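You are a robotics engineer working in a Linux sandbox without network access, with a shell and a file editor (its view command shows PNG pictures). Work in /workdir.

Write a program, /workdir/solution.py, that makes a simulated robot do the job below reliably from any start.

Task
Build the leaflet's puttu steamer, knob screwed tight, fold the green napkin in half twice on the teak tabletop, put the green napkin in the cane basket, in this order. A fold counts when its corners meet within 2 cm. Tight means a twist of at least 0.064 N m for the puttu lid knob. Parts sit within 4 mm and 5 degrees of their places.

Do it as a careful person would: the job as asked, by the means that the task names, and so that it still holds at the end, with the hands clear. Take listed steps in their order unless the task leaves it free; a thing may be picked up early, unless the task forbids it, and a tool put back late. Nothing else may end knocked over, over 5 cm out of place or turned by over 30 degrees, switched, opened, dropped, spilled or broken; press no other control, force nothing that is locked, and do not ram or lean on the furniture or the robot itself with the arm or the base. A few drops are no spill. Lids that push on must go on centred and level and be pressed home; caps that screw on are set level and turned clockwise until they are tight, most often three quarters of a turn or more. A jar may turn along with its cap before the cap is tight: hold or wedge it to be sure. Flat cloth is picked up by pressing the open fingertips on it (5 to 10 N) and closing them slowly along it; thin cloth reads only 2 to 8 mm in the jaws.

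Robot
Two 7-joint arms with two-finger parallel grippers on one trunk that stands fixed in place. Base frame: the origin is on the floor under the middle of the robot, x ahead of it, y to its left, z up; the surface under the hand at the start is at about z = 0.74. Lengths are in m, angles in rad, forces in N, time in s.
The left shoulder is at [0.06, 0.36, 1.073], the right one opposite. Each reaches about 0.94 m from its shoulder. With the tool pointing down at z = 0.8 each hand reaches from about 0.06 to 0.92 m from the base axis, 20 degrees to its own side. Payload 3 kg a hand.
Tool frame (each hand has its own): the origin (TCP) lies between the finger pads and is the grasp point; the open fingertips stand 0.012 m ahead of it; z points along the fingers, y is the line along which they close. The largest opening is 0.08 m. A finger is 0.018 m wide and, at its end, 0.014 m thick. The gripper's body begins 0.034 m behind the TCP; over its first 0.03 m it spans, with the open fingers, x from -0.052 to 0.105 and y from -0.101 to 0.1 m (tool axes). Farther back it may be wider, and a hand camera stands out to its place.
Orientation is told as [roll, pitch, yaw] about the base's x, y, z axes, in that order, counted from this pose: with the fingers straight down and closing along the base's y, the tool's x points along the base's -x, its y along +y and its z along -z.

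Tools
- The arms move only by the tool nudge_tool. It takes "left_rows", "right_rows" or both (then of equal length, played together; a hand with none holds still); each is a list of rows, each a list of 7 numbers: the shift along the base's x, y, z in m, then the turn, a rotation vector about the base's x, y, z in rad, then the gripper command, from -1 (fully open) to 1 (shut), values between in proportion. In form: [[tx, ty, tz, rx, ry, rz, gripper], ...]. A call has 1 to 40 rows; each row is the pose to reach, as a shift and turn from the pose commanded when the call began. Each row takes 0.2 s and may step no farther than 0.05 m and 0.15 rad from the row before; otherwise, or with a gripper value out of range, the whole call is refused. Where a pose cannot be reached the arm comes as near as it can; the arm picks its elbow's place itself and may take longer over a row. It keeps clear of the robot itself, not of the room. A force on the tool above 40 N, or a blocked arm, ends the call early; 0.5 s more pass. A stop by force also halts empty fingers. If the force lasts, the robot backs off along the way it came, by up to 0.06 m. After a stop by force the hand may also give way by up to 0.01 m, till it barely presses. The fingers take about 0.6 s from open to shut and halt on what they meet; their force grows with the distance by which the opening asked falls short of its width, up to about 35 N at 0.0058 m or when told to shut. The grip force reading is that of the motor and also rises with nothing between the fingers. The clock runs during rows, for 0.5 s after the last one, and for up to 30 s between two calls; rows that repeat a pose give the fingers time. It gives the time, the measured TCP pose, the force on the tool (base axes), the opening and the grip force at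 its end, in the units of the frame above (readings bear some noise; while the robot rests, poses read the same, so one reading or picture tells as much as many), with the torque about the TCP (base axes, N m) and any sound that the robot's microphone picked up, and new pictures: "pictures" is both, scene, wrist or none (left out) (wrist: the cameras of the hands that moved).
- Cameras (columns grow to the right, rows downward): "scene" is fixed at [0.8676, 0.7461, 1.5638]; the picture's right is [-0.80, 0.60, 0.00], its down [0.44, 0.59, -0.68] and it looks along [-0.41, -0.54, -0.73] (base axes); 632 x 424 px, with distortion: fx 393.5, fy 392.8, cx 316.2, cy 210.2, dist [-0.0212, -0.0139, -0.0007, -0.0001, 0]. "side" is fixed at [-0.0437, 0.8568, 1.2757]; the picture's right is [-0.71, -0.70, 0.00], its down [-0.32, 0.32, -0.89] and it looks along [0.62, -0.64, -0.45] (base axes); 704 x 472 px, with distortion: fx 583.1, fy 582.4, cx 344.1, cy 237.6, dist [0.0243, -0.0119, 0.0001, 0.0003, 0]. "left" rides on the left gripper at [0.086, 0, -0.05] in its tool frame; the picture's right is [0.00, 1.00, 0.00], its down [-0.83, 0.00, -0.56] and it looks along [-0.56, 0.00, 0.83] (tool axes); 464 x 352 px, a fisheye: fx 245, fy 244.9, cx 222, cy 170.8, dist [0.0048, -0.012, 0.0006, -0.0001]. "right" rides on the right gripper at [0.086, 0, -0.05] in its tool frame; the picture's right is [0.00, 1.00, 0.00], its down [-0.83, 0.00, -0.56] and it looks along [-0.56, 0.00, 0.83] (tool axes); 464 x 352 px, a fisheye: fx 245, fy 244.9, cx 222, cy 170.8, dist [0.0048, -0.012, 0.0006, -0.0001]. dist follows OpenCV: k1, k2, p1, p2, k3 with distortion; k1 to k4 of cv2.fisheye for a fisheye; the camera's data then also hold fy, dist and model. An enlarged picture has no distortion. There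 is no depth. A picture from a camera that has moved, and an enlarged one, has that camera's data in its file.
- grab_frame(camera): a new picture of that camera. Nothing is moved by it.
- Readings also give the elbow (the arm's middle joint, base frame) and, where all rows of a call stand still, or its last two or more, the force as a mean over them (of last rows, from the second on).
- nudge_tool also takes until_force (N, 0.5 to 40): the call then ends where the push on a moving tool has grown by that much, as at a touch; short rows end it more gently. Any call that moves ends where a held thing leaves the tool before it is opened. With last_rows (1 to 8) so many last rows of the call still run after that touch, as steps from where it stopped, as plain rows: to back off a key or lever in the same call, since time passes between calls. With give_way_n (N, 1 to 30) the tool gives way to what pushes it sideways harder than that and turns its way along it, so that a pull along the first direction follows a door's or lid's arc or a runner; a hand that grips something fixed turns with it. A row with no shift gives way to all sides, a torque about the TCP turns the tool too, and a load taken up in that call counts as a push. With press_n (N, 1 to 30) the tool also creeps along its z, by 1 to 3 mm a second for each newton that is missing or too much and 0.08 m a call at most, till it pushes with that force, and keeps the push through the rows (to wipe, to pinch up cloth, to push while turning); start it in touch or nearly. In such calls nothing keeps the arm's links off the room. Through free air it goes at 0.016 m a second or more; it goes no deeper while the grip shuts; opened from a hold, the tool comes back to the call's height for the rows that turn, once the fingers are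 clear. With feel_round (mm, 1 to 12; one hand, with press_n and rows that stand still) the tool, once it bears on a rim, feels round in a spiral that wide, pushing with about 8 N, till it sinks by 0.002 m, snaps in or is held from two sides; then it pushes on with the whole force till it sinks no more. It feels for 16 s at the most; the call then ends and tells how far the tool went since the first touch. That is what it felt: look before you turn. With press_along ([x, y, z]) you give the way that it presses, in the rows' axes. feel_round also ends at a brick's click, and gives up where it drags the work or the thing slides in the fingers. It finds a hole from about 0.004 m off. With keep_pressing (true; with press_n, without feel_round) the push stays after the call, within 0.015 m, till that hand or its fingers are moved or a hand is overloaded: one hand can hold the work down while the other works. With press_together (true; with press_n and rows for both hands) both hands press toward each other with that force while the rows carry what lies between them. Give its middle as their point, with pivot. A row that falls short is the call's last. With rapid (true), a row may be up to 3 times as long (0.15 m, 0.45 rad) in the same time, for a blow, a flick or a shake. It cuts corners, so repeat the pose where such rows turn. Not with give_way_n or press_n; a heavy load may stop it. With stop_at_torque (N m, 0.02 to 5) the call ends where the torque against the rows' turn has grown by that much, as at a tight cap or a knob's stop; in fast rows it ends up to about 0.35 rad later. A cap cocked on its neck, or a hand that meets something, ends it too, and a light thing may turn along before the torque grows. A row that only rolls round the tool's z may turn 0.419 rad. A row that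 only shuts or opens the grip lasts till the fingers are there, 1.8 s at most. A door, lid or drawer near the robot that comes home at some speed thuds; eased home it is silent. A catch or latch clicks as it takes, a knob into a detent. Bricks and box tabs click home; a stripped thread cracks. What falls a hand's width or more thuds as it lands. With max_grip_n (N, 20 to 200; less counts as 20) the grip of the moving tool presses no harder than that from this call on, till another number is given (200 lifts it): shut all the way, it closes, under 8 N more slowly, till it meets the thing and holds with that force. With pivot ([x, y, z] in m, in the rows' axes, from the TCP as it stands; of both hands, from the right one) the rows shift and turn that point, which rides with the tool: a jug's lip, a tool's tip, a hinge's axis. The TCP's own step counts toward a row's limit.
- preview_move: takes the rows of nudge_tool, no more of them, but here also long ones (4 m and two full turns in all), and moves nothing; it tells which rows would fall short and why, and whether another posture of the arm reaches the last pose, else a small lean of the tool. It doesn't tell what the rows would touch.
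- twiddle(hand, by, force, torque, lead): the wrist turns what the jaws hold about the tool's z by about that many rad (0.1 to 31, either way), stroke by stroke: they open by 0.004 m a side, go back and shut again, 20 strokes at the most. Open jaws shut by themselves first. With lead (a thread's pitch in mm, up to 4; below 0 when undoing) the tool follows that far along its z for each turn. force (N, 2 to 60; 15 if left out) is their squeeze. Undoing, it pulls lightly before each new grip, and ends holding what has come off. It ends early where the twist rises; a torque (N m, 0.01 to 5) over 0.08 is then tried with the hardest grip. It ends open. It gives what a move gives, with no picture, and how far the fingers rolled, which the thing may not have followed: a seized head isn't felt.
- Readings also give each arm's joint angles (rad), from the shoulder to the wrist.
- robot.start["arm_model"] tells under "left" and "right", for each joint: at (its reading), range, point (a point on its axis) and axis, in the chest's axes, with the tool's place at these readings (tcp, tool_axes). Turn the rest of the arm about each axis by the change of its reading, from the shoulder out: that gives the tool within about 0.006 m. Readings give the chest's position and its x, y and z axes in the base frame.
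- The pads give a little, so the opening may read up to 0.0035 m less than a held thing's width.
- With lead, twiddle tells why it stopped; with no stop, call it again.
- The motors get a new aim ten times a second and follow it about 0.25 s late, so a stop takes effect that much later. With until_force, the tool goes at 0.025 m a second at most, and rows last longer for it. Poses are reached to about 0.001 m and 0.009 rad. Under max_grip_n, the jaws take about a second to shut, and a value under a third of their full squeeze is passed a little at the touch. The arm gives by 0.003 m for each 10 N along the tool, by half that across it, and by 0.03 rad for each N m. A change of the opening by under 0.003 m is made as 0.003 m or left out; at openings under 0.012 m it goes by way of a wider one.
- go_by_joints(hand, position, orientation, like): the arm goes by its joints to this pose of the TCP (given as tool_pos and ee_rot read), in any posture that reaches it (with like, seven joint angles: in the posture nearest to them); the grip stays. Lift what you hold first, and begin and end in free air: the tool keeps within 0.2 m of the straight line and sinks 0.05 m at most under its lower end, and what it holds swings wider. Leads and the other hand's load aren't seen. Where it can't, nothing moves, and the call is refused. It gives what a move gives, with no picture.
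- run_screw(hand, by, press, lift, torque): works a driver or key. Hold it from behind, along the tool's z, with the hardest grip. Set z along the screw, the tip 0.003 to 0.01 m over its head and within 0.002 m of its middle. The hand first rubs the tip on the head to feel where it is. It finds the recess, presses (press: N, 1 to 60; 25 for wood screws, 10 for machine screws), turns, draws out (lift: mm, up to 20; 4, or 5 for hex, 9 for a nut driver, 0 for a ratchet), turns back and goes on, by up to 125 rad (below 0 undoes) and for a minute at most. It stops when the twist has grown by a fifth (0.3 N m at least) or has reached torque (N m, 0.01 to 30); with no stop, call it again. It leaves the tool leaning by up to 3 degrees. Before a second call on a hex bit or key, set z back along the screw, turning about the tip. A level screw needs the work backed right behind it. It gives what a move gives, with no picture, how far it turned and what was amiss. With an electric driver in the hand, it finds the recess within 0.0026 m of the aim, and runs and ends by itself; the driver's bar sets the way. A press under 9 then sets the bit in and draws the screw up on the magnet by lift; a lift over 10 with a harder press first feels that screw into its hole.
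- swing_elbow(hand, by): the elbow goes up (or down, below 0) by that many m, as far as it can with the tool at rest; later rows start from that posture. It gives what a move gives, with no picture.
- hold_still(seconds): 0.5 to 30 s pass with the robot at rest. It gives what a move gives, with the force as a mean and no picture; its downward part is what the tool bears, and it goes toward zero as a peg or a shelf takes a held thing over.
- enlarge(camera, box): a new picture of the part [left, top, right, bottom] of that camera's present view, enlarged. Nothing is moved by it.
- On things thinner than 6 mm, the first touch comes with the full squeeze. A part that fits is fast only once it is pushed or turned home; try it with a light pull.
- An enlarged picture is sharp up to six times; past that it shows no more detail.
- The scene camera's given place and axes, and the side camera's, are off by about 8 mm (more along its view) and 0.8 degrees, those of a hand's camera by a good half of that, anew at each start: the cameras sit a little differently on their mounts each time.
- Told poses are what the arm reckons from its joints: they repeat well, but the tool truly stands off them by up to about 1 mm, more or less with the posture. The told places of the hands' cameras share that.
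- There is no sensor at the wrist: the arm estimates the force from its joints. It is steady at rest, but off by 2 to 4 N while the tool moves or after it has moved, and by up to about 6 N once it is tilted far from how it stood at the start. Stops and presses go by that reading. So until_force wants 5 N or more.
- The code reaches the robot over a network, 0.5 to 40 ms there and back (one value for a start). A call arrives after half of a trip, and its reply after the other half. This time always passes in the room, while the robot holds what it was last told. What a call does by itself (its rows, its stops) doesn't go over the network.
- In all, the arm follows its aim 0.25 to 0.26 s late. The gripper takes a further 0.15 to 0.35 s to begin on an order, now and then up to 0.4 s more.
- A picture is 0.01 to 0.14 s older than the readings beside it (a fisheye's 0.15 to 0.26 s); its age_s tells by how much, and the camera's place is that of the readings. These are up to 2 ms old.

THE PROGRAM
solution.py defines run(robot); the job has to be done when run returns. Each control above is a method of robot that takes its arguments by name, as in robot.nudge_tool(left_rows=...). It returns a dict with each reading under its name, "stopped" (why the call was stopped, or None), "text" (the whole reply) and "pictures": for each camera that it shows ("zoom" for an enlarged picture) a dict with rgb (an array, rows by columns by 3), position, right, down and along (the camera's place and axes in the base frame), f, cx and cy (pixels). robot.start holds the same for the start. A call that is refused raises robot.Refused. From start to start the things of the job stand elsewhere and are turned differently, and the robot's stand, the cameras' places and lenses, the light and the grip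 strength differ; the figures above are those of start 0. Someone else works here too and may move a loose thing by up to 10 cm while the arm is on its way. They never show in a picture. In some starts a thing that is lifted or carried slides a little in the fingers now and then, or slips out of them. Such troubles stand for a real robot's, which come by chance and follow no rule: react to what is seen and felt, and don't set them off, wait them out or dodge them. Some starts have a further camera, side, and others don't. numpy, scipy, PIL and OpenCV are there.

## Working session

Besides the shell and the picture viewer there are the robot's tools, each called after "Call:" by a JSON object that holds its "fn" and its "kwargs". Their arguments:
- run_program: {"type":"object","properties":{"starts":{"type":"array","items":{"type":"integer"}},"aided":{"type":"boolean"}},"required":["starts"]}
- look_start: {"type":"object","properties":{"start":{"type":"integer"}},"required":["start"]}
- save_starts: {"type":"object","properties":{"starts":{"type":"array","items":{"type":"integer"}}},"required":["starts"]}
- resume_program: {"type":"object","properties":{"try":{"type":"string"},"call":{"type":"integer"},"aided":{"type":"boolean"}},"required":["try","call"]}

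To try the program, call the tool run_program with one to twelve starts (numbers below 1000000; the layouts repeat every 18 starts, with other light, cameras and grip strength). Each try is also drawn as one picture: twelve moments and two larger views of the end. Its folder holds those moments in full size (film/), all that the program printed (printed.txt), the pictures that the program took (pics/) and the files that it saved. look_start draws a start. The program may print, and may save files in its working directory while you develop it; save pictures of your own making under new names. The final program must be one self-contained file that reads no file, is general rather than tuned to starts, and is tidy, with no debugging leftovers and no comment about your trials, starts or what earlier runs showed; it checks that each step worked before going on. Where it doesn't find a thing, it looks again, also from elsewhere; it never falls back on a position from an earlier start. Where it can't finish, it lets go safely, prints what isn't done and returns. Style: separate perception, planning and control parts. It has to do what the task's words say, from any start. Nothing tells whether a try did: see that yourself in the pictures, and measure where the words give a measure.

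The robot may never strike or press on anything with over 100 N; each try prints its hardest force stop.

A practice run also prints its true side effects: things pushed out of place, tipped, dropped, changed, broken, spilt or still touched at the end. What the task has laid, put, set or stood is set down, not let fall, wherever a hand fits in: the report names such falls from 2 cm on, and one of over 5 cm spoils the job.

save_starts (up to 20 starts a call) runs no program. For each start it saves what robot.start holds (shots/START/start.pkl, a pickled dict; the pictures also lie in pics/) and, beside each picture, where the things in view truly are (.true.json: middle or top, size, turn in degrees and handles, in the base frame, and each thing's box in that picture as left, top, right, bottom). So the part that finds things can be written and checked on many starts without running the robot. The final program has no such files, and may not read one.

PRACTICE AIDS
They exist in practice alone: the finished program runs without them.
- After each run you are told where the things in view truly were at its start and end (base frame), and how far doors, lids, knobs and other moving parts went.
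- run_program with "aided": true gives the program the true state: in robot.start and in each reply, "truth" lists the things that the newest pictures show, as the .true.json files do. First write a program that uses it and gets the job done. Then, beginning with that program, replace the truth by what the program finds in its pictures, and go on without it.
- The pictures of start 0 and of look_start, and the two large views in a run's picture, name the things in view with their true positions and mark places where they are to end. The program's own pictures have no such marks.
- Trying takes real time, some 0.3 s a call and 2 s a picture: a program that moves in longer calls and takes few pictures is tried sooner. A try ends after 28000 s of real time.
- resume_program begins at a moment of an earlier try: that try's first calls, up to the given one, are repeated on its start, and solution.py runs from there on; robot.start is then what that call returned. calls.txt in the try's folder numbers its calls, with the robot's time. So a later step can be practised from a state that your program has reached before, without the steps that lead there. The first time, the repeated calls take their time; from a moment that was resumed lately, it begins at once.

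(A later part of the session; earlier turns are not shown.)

View /workdir/tmp/a.png

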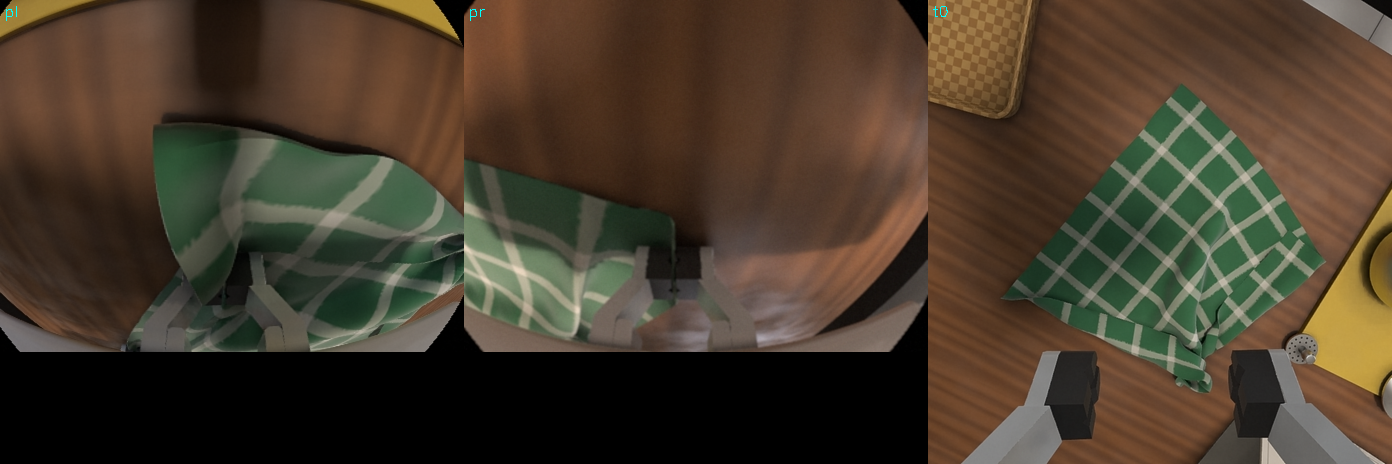

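```bash
cd /workdir; ls; ls src dev runs; cat src/00_geometry.py
```

```text
__pycache__
dev
pics
runs
shots
solution.py
src
start0
tmp
dev:
base.py
dbg.py
exp.sh
lib.py
mk.sh
tile.py

runs:
002_start7
003_start4
004_start4
005_start3
005_start4
005_start9
006_start0
006_start12
006_start15
006_start16
006_start17
006_start4
006_start6
006_start9
007_start5
008_start12
008_start16
008_start17
008_start4
008_start9
009_start12
009_start16
009_start4
009_start9
010_start4
011_start4

src:
00_geometry.py
40_kinematics.py
60_rig.py
"""Build the puttu steamer, fold the green napkin twice and lay it in the cane basket.

The file has three parts: perception (pictures to places), planning (places to
hand poses) and control (hand poses to robot calls, each step checked).
"""
import itertools
from dataclasses import dataclass, field, replace

import cv2
import numpy as np
from scipy import ndimage, optimize
from scipy.spatial.transform import Rotation

HANDS = ("left", "right")
UP = np.array([0.0, 0.0, 1.0])
FINGERS_DOWN = np.diag([-1.0, 1.0, -1.0])
FULL_OPENING = 0.08
FINGERTIP = 0.012


class StepFailed(Exception):
    """A step could not be carried out or did not pass its check."""


def other(hand):
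    return "right" if hand == "left" else "left"


def vec(*values):
    return np.array(values, dtype=float)


def norm(v):
    return np.linalg.norm(v, axis=-1)


def unit(v):
    v = np.asarray(v, dtype=float)
    return v / np.maximum(norm(v), 1e-12)[..., None]


def level(v):
    """The horizontal part of a vector."""
    return vec(v[0], v[1], 0.0)


def at_height(p, z):
    return vec(p[0], p[1], z)


def heading(v):
    return float(np.arctan2(v[1], v[0]))


def toward(angle):
    return vec(np.cos(angle), np.sin(angle), 0.0)


def wrap(angle):
    return (angle + np.pi) % (2 * np.pi) - np.pi


def angle_between(a, b):
    return float(np.arccos(np.clip(unit(a) @ unit(b), -1.0, 1.0)))


def turn(rotation_vector):
    return Rotation.from_rotvec(rotation_vector).as_matrix()


def turn_vector(matrix):
    return Rotation.from_matrix(matrix).as_rotvec()


def turn_onto(a, b):
    """The smallest rotation that takes direction a to direction b."""
    axis = np.cross(a, b)
    if norm(axis) < 1e-9:
        axis = np.cross(a, vec(0.6, 0.48, 0.64))
    return turn(unit(axis) * angle_between(a, b))


def pointing_down(yaw=0.0, lean=(0.0, 0.0)):
    """Tool axes with the fingers down, turned by yaw; the fingertips swing toward lean (rad)."""
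    return turn(vec(lean[1], -lean[0], 0.0)) @ turn(UP * yaw) @ FINGERS_DOWN


@dataclass(frozen=True)
class Pose:
    p: np.ndarray
    R: np.ndarray

    def __matmul__(self, local):
        if isinstance(local, Pose):
            return Pose(self.p + self.R @ local.p, self.R @ local.R)
        return self.p + np.asarray(local) @ self.R.T

    def inverse(self):
        return Pose(-self.R.T @ self.p, self.R.T)

    def shifted(self, shift):
        return Pose(self.p + shift, self.R)

    def raised(self, height):
        return self.shifted(UP * height)

    def nudged(self, change):
        """Shifted by change[:3] and turned about its own origin by change[3:]."""
        return Pose(self.p + change[:3], turn(change[3:]) @ self.R)

    def blend(self, goal, share):
        return self.nudged(share * np.r_[goal.p - self.p, turn_vector(goal.R @ self.R.T)])

    @property
    def axis(self):
        return self.R[:, 2]
```

```bash
cd /workdir; cat src/40_kinematics.py src/60_rig.py; cat dev/dbg.py; cat dev/exp.sh dev/lib.py; cat tmp/e.py
```

```text
# ---------------------------------------------------------------------------
# Planning: reach
# ---------------------------------------------------------------------------

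class ArmModel:
    """Forward and inverse kinematics of one arm, for many poses at once."""

    def __init__(self, model, chest):
        self.reference = np.array(model["at"])
        self.low, self.high = np.array(model["range"]).T
        self.points = chest @ np.array(model["point"])
        self.axes = unit(np.array(model["axis"]) @ chest.R.T)
        self.tool = chest @ Pose(np.array(model["tcp"]), Rotation.from_matrix(np.array(model["tool_axes"]).T).as_matrix())
        self.shoulder = self.points[0]
        self.handed = np.sign(self.axes[0, 2])

    def azimuth(self, point):
        return heading(point - self.shoulder)

    def forward(self, joints):
        """Tool places, tool axes, and the joints' points and axes for rows of joint angles."""
        count = len(joints)
        R, p = np.tile(np.eye(3), (count, 1, 1)), np.zeros((count, 3))
        points, axes = np.empty((count, 7, 3)), np.empty((count, 7, 3))
        for j in range(7):
            points[:, j], axes[:, j] = R @ self.points[j] + p, R @ self.axes[j]
            R = R @ turn(np.outer(joints[:, j] - self.reference[j], self.axes[j]))
            p = points[:, j] - R @ self.points[j]
        return R @ self.tool.p + p, R @ self.tool.R, points, axes

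    def solve(self, poses):
        """Elbow-up joint angles for the poses, and how far each keeps from the joints' ends (rad)."""
        goal_p, goal_R = np.array([q.p for q in poses]), np.array([q.R for q in poses])
        wrist = goal_p - 0.2 * goal_R[:, :, 2] - self.shoulder
        azimuth = np.arctan2(wrist[:, 1], wrist[:, 0])
        upright = np.array([turn_onto(R[:, 2], -UP) @ R for R in goal_R])
        yaw = np.arctan2(-upright[:, 1, 0], -upright[:, 0, 0])
        middle = (self.low + self.high) / 2
        joints = np.tile(vec(0, 0.4, 0, 2.0, 0, 0.75, 0), (len(poses), 1))
        joints[:, 0] = self.handed * azimuth
        joints[:, 6] = middle[6] + wrap(self.handed * (azimuth - yaw) - middle[6])
        for step in range(30):
            p, R, points, axes = self.forward(joints)
            error = np.c_[goal_p - p, 0.3 * turn_vector(goal_R @ R.transpose(0, 2, 1))]
            J = np.concatenate([np.cross(axes, p[:, None] - points), 0.3 * axes], axis=2)
            J[:, 2] *= 0.0 if step < 22 else 0.5
            change = (J @ np.linalg.solve(J.transpose(0, 2, 1) @ J + 3e-4 * np.eye(6), error[..., None]))[..., 0]
            change *= np.minimum(1.0, 0.4 / np.maximum(np.abs(change).max(axis=1), 1e-9))[:, None]
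            joints = np.clip(joints + change, self.low, self.high)
        room = np.minimum(joints - self.low, self.high - joints)
        room[:, 3] = np.minimum(self.high[3] - joints[:, 3], (joints[:, 3] - 0.55) / 2)
        return joints, np.where(norm(error) < 0.002, room.min(axis=1), -norm(error))

    def margin(self, poses):
        return self.solve(poses)[1]


# ---------------------------------------------------------------------------
# Control: the robot's calls
# ---------------------------------------------------------------------------

ROW_TIME = 0.2
MAX_ROWS = 40


class Rig:
    """The robot with its latest readings, moved by absolute poses."""

    def __init__(self, robot):
        self.robot = robot
        self.readings = dict(robot.start)
        chest = Pose(np.array(self.readings["chest position"]), np.array(self.readings["chest axes"]).T)
        self.arms = {hand: ArmModel(robot.start["arm_model"][hand], chest) for hand in HANDS}
        self.opening = {hand: FULL_OPENING if self.width(hand) > 0.02 else 0.0 for hand in HANDS}

    def call(self, control, **arguments):
        try:
            reply = getattr(self.robot, control)(**arguments)
        except self.robot.Refused as refusal:
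            raise StepFailed(f"{control} was refused: {refusal}") from refusal
        self.readings.update(reply)
        return reply

    def pose(self, hand):
        axes = Rotation.from_euler("xyz", self.readings[hand + "_ee_rot"]).as_matrix() @ FINGERS_DOWN
        return Pose(np.array(self.readings[hand + "_tool_pos"]), axes)

    def joints(self, hand):
        return np.array(self.readings[hand + "_joint angles"])

    def width(self, hand):
        return self.readings[hand + "_grip_width"]

    def force(self, hand):
        return np.array(self.readings[hand + "_wrist_force"])

    def wait(self, seconds):
        self.call("hold_still", seconds=seconds)

    def play(self, steps, **options):
        """Play {hand: [(pose, opening), ...]}; gives the reply of the last call that was made."""
        total, done = len(next(iter(steps.values()))), 0
        while True:
            rows = {}
            for hand, row_goals in steps.items():
                start = self.pose(hand)
                rows[hand] = np.array([np.r_[pose.p - start.p, turn_vector(pose.R @ start.R.T), 1 - 2 * opening / FULL_OPENING]
                                       for pose, opening in row_goals[done:done + MAX_ROWS]])
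            turned = np.max([norm(r[:, 3:6]) for r in rows.values()], axis=0)
            count = int(np.argmax(turned > 2.8)) or len(turned)
            done += count
            reply = self.call("nudge_tool", **{hand + "_rows": r[:count].tolist() for hand, r in rows.items()}, **options)
            for hand, row_goals in steps.items():
                self.opening[hand] = row_goals[done - 1][1]
            if done == total or reply["stopped"] or "out of reach" in reply["text"]:
                return reply

    def follow(self, paths, speed=0.2, spin=0.6, rest=0, **options):
        """Take the hands through their waypoints {hand: [pose, ...]} together."""
        steps = {hand: [] for hand in paths}
        legs = {hand: list(itertools.pairwise([self.pose(hand), *path])) for hand, path in paths.items()}
        for leg in zip(*legs.values()):
            seconds = max(max(norm(b.p - a.p) / speed, norm(turn_vector(b.R @ a.R.T)) / spin) for a, b in leg)
            count = max(1, int(np.ceil(seconds / ROW_TIME - 0.1)))
            for hand, (a, b) in zip(paths, leg):
                steps[hand] += [(a.blend(b, (i + 1) / count), self.opening[hand]) for i in range(count)]
        return self.play({hand: rows + rows[-1:] * rest for hand, rows in steps.items()}, **options)

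    def glide(self, paths, **options):
        """As follow, but the hands have to arrive."""
        reply = self.follow(paths, **options)
        for hand, path in paths.items():
            now = self.pose(hand)
            if reply["stopped"] or norm(now.p - path[-1].p) > 0.008 or norm(turn_vector(now.R @ path[-1].R.T)) > 0.06:
                raise StepFailed(f"the {hand} hand did not get to its place ({reply['stopped'] or 'out of reach'})")
        return reply

    def move(self, hand, *path, **options):
        return self.glide({hand: path}, **options)

    def swing(self, hand, pose):
        """Go to a pose in free air, by the joints where the arm has to change its posture."""
        joints, margin = (x[0] for x in self.arms[hand].solve([pose]))
        if margin < 0:
            raise StepFailed(f"the {hand} hand cannot reach {np.round(pose.p, 2)}")
        angles = Rotation.from_matrix(pose.R @ FINGERS_DOWN).as_euler("xyz")
        self.call("go_by_joints", hand=hand, position=pose.p.tolist(), orientation=angles.tolist(), like=joints.tolist())

    def jaws(self, openings, seconds=0.6, **options):
        """Bring the fingers of {hand: opening} there, evenly over the given time."""
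        count = max(1, round(seconds / ROW_TIME))
        steps = {}
        for hand, goal in openings.items():
            ramp = np.linspace(min(self.width(hand), FULL_OPENING), goal, count + 1)[1:].clip(0, FULL_OPENING)
            steps[hand] = [(self.pose(hand), opening) for opening in [*ramp, goal]]
        return self.play(steps, **options)


import builtins, pickle, time, json
np.set_printoptions(precision=4,suppress=True,linewidth=170)
_log=open('log.txt','w'); T0=time.time()
def log(*a): builtins.print(*a,file=_log,flush=True)
TRUTH={}
_call=Rig.call
def _note(r):
    for t in r.get('truth') or []: TRUTH[t['name']+('T' if 'top' in t else '')]=t
def call(s,control,**k):
    r=_call(s,control,**k); _note(r); s.ncall=getattr(s,'ncall',0)+1
    odd=[l for l in r['text'].split('\n') if not l.startswith(('time','left_','right_','chest','left joints allow','right joints allow','taken','stops so far')) and 'cx and cy' not in l]
    if odd: log('  #%d t=%s'%(s.ncall,s.readings['time']),control,' | '.join(odd))
    return r
Rig.call=call
def state(g,h,tag=''):
    r=g.readings; log(tag,h,'#%d'%g.ncall,'t',r['time'],'real %.0f'%(time.time()-T0),'p',g.pose(h).p,'rot',r[h+'_ee_rot'],'F',g.force(h),'T',r[h+'_wrist_torque'],'w',g.width(h),'gf',r[h+'_grasp_force'],'q',g.joints(h))
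def snap(g,name,cam,box=None):
    r=g.call('grab_frame',camera=cam) if box is None else g.call('enlarge',camera=cam,box=[int(x) for x in box])
    p=dict(r['pictures'][cam if box is None else 'zoom'])
    if cam in HANDS: p['tool']=(g.pose(cam).p,g.pose(cam).R)
    p['truth']=r.get('truth')
    cv2.imwrite(name+'.png',p['rgb'][:,:,::-1]); pickle.dump(p,open(name+'.pkl','wb'))
    return p
def _project(c,P):
    A=np.array([c['right'],c['down'],c['along']]); q=(np.array(P)-c['position'])@A.T
    x,y=q[:,0]/q[:,2],q[:,1]/q[:,2]
    if c.get('model')=='fisheye':
        r=np.hypot(x,y)+1e-12; t=np.arctan(r); x,y=x*t/r,y*t/r
    return np.stack([c['cx']+c['f']*x,c['cy']+c['f']*y],1)
_cams={}
def zoom_at(g,name,cam,P,rad):
    if cam in HANDS:
        T=g.pose(cam); R=T.R; c=dict(position=T@[.086,0,-.05],right=R@[0,1,0],down=R@[-.827,0,-.562],along=R@[-.562,0,.827],f=245.,cx=222.,cy=170.8,model='fisheye'); W,H=464,352
    else:
        if cam not in _cams: _cams[cam]=g.robot.start['pictures'].get(cam) or g.call('grab_frame',camera=cam)['pictures'][cam]
        c=_cams[cam]; H,W=c['rgb'].shape[:2]
    u=_project(c,np.array([P]))[0]; k=c['f']*rad/norm(np.array(P)-c['position'])
    return snap(g,name,cam,[max(0,u[0]-k),max(0,u[1]-k),min(W,u[0]+k),min(H,u[1]+k)])
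def view_pose(P,dist,yaw,elev):
    R=turn(UP*yaw)@turn([0,elev-np.radians(55.8),0])@FINGERS_DOWN
    return Pose(np.array(P)-dist*(R@[-.562,0,.827])-R@[.086,0,-.05],R)
def pinch(g,h,P,R,w=.035):
    g.opening[h]=w
    g.move(h,Pose(at_height(P,.84),R)); g.move(h,Pose(at_height(P,.758),R),speed=.12)
    g.follow({h:[Pose(at_height(P,.745),R)]},until_force=5)
    g.jaws({h:0.},1.4,press_n=7); state(g,h,'pinch')
def nap(g,tag):
    N=TRUTH['green napkin']; log(tag,N['own_corners'],N['lies_open'],'top',N['top_z']); return np.array(N['own_corners'])
def guarded(f):
    def run(robot):
        import traceback
        g=Rig(robot); g.ncall=0; _note(robot.start)
        try: f(g)
        except Exception: log(traceback.format_exc())
        log('end real %.0f'%(time.time()-T0))
    return run
def lane(g):
    B=np.array(TRUTH['cane basketT']['top']); pot=np.array(TRUTH['puttu pot']['centre'])
    return TRUTH['teak tabletopT']['top'][0]-.39,(B[1]+.125+pot[1]-.06)/2
def side_R(az,dip=0.): return turn(UP*az)@turn([0,-(np.pi/2-dip),0])@FINGERS_DOWN
def pinch2(g,poses,w=.05,press=7,secs=1.4):
    for h in poses: g.opening[h]=w
    g.glide({h:[Pose(at_height(q.p,.84),q.R)] for h,q in poses.items()})
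    g.glide({h:[Pose(at_height(q.p,.757),q.R)] for h,q in poses.items()},speed=.12)
    g.jaws({h:w for h in poses},.8,press_n=press)
    g.jaws({h:0. for h in poses},secs,press_n=press)
    for h in poses: state(g,h,'pinch')
def stretch(g,limit,tension=5):
    a,b=g.pose('left'),g.pose('right'); d=unit(level(a.p-b.p)); f0=None
    while norm(g.pose('left').p-g.pose('right').p)<limit:
        g.glide({'left':[g.pose('left').shifted(d*.005)],'right':[g.pose('right').shifted(-d*.005)]},rest=1)
        f=(g.force('right')-g.force('left'))@d/2
        if f0 is None: f0=f
        log('sep %.3f f %.1f'%(norm(g.pose('left').p-g.pose('right').p),f))
        if f-f0>tension: break
    return norm(g.pose('left').p-g.pose('right').p)
PARK={'left':Pose(vec(.4,.55,1.1),pointing_down(0)),'right':Pose(vec(.4,-.35,1.1),pointing_down(0))}
def top(g,name,P,rad=.23):
    g.swing('left',PARK['left']); g.swing('right',view_pose(at_height(P,.74),.45,.6,1.45)); zoom_at(g,name,'right',at_height(P,.74),rad); return nap(g,name)
def best_view(g,h,P,dist,elev):
    A=g.arms[h]; az=A.azimuth(P)
    c=[view_pose(P,dist,az+A.handed*y,elev) for y in np.arange(-1,3.3,.4)]; m=A.margin(c)
    return c[int(np.argmax(np.minimum(m,.3)-.01*np.arange(len(c))))]
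def top(g,name,P,rad=.23,h='left'):
    P=at_height(P,.74); g.swing(other(h),PARK[other(h)]); g.swing(h,best_view(g,h,P,.42,1.4)); zoom_at(g,name,h,P,rad); return nap(g,name)
#!/bin/bash
# solution.py = all sources + debug helpers + experiment from stdin
cd /workdir; cat src/*.py dev/dbg.py - > solution.py; python3 -m py_compile solution.py
import glob,os,pickle,json,time,sys
exec(''.join(open(f).read() for f in sorted(glob.glob('/workdir/src/*.py'))))
np.set_printoptions(precision=4,suppress=True,linewidth=170)
def start(s): return pickle.load(open(f'/workdir/shots/{s}/start.pkl','rb'))
class FakeRobot:
    Refused=Exception
    def __init__(s,n): s.start=start(n)
@guarded
def run(g):
    X0,Y=.245,.085
    c=top(g,'t0',[.55,Y]); g.swing('left',Pose(vec(.45,.25,.95),pointing_down(-np.pi/2))); g.swing('right',Pose(vec(.38,-.1,.95),pointing_down(np.pi/2)))
    pinch2(g,{'left':Pose(c[2]+vec(.012,-.014,0),pointing_down(-np.pi/2)),'right':Pose(c[1]+vec(.012,.014,0),pointing_down(np.pi/2))})
    snap(g,'pl','left'); snap(g,'pr','right'); nap(g,'p')
    Rl,Rr=pointing_down(-np.pi/2),pointing_down(np.pi/2)
    def both(path,s,**k): g.glide({'left':[Pose(vec(u,Y+s/2,z),Rl) for u,z in path],'right':[Pose(vec(u,Y-s/2,z),Rr) for u,z in path]},**k)
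    both([(.45,.9),(.62,1.12)],.24)
    s=stretch(g,.34,4)-.015
    zoom_at(g,'s','side',[.62,Y,.95],.3); nap(g,'s')
    both([(.68,1.1),(.63,1.04),(.45,.86),(.35,.78),(.31,.762)],s,speed=.15)
    snap(g,'ll','left'); snap(g,'lr','right'); nap(g,'l')
    g.jaws({'left':.04,'right':.04})
    snap(g,'ol','left'); snap(g,'or','right'); nap(g,'o')
    g.glide({h:[g.pose(h).raised(.2)] for h in HANDS})
    top(g,'t1',[.48,Y])
```

View /workdir/start0/pics/000_scene.png

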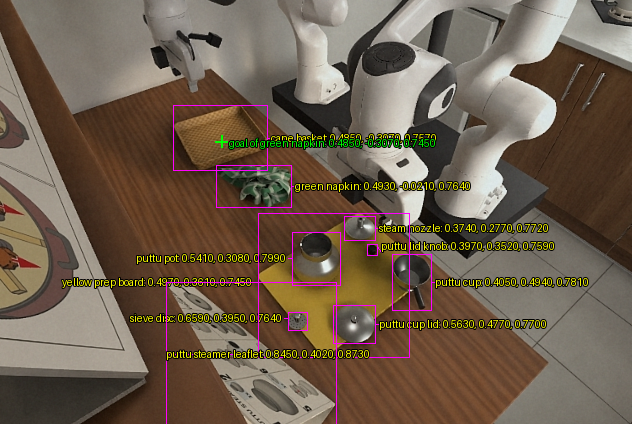

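```bash
cd /workdir; ls runs/011_start4 runs/009_start4; cat runs/011_start4/log.txt | cut -c1-400; cat shots/4/pics/*scene.true.json | head -c 3500
```

```text
runs/009_start4:
calls.txt
film
film.png
h0.pkl
h0.png
h1.pkl
h1.png
h2.pkl
h2.png
h3.pkl
h3.png
h4.pkl
h4.png
l0.pkl
l0.png
l1.pkl
l1.png
log.txt
o.pkl
o.png
pics
printed.txt
s.pkl
s.png
solution.py

runs/011_start4:
calls.txt
film
film.png
log.txt
pics
pl.pkl
pl.png
pr.pkl
pr.png
printed.txt
solution.py
t0.pkl
t0.png
t0 [[0.703, -0.051, 0.768], [0.378, 0.023, 0.741], [0.467, 0.224, 0.744], [0.706, 0.199, 0.741]] 0.63 top 0.778
pinch left #9 t 88.4 real 91 p [0.4785 0.2096 0.7536] rot [0.01, 0.0, -1.576] F [-1.8 -1.8  4.7] T [0.18, -0.23, -0.04] w 0.0019 gf 43.1 q [ 0.349  0.438 -0.003  2.534 -0.005  0.161 -1.225]
pinch right #9 t 88.4 real 91 p [0.3906 0.0383 0.753 ] rot [-0.002, -0.005, 1.576] F [-0.4  1.   6.1] T [-0.22, -0.34, 0.08] w 0.0019 gf 39.1 q [ 0.78   0.546  0.079  2.29  -0.127  0.304 -0.607]
p [[0.681, -0.065, 0.762], [0.391, 0.036, 0.742], [0.471, 0.217, 0.767], [0.699, 0.219, 0.741]] 0.59 top 0.791
Traceback (most recent call last):
  File "solution.py", line 329, in run
    try: f(g)
         ~^^^
  File "solution.py", line 370, in run
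    both([(.45,.9),(.62,1.12)],.24)
    ~~~~^^^^^^^^^^^^^^^^^^^^^^^^^^^
  File "solution.py", line 369, in both
    def both(path,s,**k): g.glide({'left':[Pose(vec(u,Y+s/2,z),Rl) for u,z in path],'right':[Pose(vec(u,Y-s/2,z),Rr) for u,z in path]},**k)
                          ~~~~~~~^^^^^^^^^^^^^^^^^^^^^^^^^^^^^^^^^^^^^^^^^^^^^^^^^^^^^^^^^^^^^^^^^^^^^^^^^^^^^^^^^^^^^^^^^^^^^^^^^^^^^^^^^^
  File "solution.py", line 253, in glide
    raise StepFailed(f"the {hand} hand did not get to its place ({reply['stopped'] or 'out of reach'})")
<run_path>.StepFailed: the left hand did not get to its place (out of reach)

end real 123
{"time_s": 0.0, "things": [{"name": "puttu pot", "centre": [0.436, 0.377, 0.799], "size": [0.115, 0.115, 0.098], "yaw": -89.0, "tilt": 0, "foot_top_z": [0.75, 0.848], "box": [309, 213, 362, 271]}, {"name": "steam nozzle", "centre": [0.293, 0.362, 0.772], "size": [0.08, 0.08, 0.044], "yaw": -133.0, "tilt": 0, "foot_top_z": [0.75, 0.794], "box": [382, 250, 419, 280]}, {"name": "sieve disc", "centre": [0.595, 0.319, 0.764], "size": [0.042, 0.042, 0.028], "yaw": 137.0, "tilt": 0, "foot_top_z": [0.75, 0.778], "box": [271, 209, 288, 225]}, {"name": "puttu cup lid", "centre": [0.579, 0.486, 0.77], "size": [0.09, 0.09, 0.04], "yaw": -108.0, "tilt": 0, "foot_top_z": [0.75, 0.79], "box": [235, 255, 278, 291]}, {"name": "puttu cup", "centre": [0.362, 0.573, 0.781], "size": [0.135, 0.086, 0.062], "yaw": 54.0, "tilt": 0, "foot_top_z": [0.75, 0.812], "box": [309, 298, 377, 351]}, {"name": "puttu lid knob", "centre": [0.3, 0.446, 0.759], "size": [0.024, 0.024, 0.019], "yaw": 91.0, "tilt": 0, "foot_top_z": [0.75, 0.769], "box": [382, 287, 394, 301]}, {"name": "green napkin", "centre": [0.431, 0.057, 0.762], "corners": [[0.396, -0.059, 0.778], [0.454, -0.1, 0.745], [0.526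, 0.075, 0.745], [0.404, 0.157, 0.764]], "top_z": 0.801, "own_corners": [[0.456, 0.057, 0.741], [0.423, 0.158, 0.741], [0.382, 0.112, 0.771], [0.447, -0.089, 0.741]], "lies_open": 0.23, "box": [338, 128, 403, 194]}, {"name": "teak tabletop", "top": [0.635, 0.103, 0.74], "size": [1.555, 0.78], "yaw": -90.0}, {"name": "cane basket", "top": [0.417, -0.27, 0.745], "size": [0.23, 0.23], "yaw": -77.0}, {"name": "yellow prep board", "centre": [0.435, 0.437, 0.745], "size": [0.26, 0.34, 0.01], "yaw": -89.0, "tilt": 0, "foot_top_z": [0.74, 0.75], "box": [231, 219, 416, 354]}, {"name": "puttu steamer leaflet", "centre": [0.785, 0.503, 0.873], "size": [0.42, 0.193, 0.265], "yaw": -97.0, "tilt": 0, "foot_top_z": [0.74, 1.005], "box": [20, 104, 256, 354]}]}
```

```bash
cd /workdir; ls runs/003_start4 runs/004_start4; cat dev/tile.py; python3 dev/tile.py 4 400 runs/003_start4/{pot,noz,sieve,lid,cup,knob}{0,1}.png
```

```text
runs/003_start4:
calls.txt
cup0.pkl
cup0.png
cup1.pkl
cup1.png
film
film.png
knob0.pkl
knob0.png
knob1.pkl
knob1.png
lid0.pkl
lid0.png
lid1.pkl
lid1.png
noz0.pkl
noz0.png
noz1.pkl
noz1.png
pics
pot0.pkl
pot0.png
pot1.pkl
pot1.png
printed.txt
sieve0.pkl
sieve0.png
sieve1.pkl
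sieve1.png
solution.py

runs/004_start4:
calls.txt
cup0.pkl
cup0.png
cup1.pkl
cup1.png
cuph.pkl
cuph.png
film
film.png
knob0.pkl
knob0.png
knob1.pkl
knob1.png
knobh.pkl
knobh.png
lid0.pkl
lid0.png
lid1.pkl
lid1.png
lidh.pkl
lidh.png
noz0.pkl
noz0.png
noz1.pkl
noz1.png
nozh.pkl
nozh.png
pics
pot0.pkl
pot0.png
pot1.pkl
pot1.png
printed.txt
sieve0.pkl
sieve0.png
sieve1.pkl
sieve1.png
sieveh.pkl
sieveh.png
solution.py
#!/usr/bin/env python3
import sys,cv2,numpy as np,os
cols=int(sys.argv[1]); W=int(sys.argv[2]); fs=[f for f in sys.argv[3:] if os.path.exists(f)]
ims=[]; cv2.imwrite('/workdir/tmp/a.png',np.zeros((8,8,3),np.uint8))
if not fs: sys.exit('no files')
for f in fs:
    im=cv2.imread(f); h,w=im.shape[:2]; im=cv2.resize(im,(W,int(h*W/w)),interpolation=cv2.INTER_AREA if W<w else cv2.INTER_CUBIC)
    cv2.putText(im,os.path.basename(f)[:-4],(4,16),0,.5,(255,255,0),1); ims.append(im)
rows=[]
for i in range(0,len(ims),cols):
    r=ims[i:i+cols]; H=max(x.shape[0] for x in r)
    r=[np.pad(x,((0,H-x.shape[0]),(0,0),(0,0))) for x in r]; r+=[np.zeros_like(r[0])]*(cols-len(r)); rows.append(np.hstack(r))
cv2.imwrite('/workdir/tmp/a.png',np.vstack(rows))
```

View /workdir/tmp/a.png

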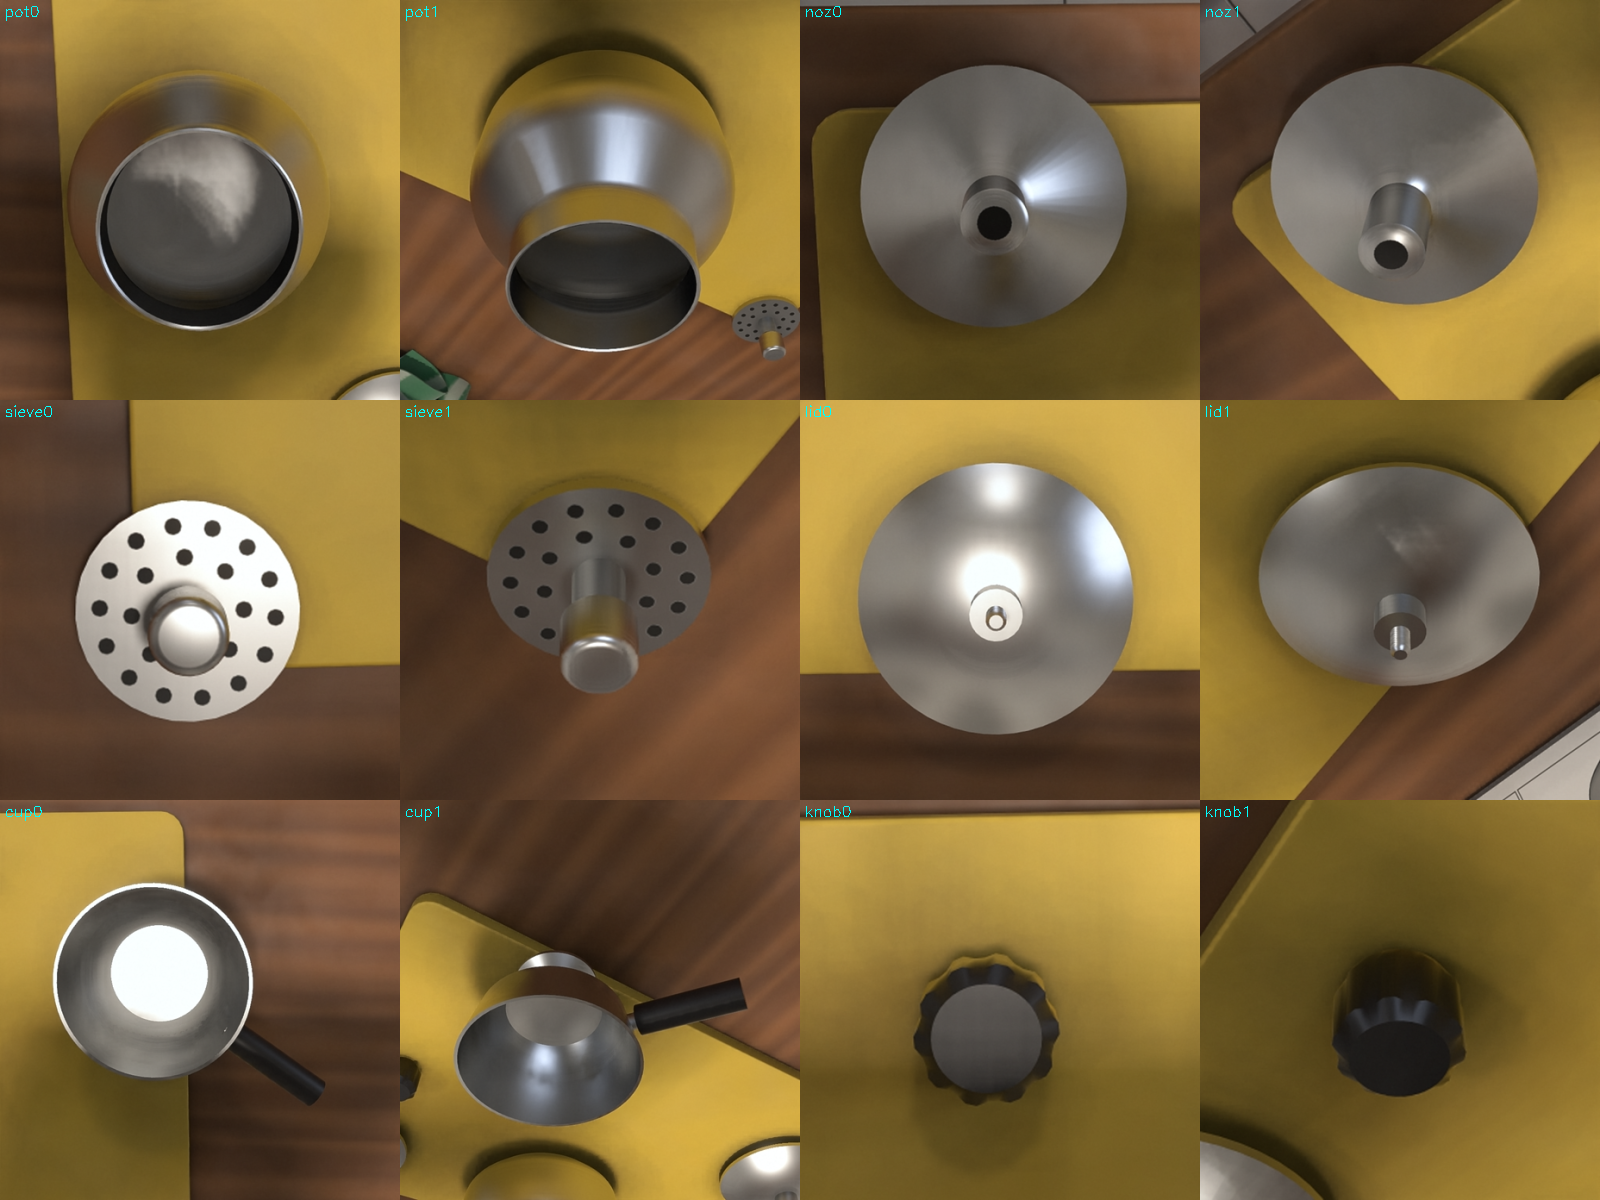

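```bash
cd /workdir; python3 dev/tile.py 4 400 runs/004_start4/{pot0,pot1,cup0,cup1,lid0,lid1,knob0,knob1,sieve0,cuph,lidh,knobh}.png
```

```text
(no output)
```

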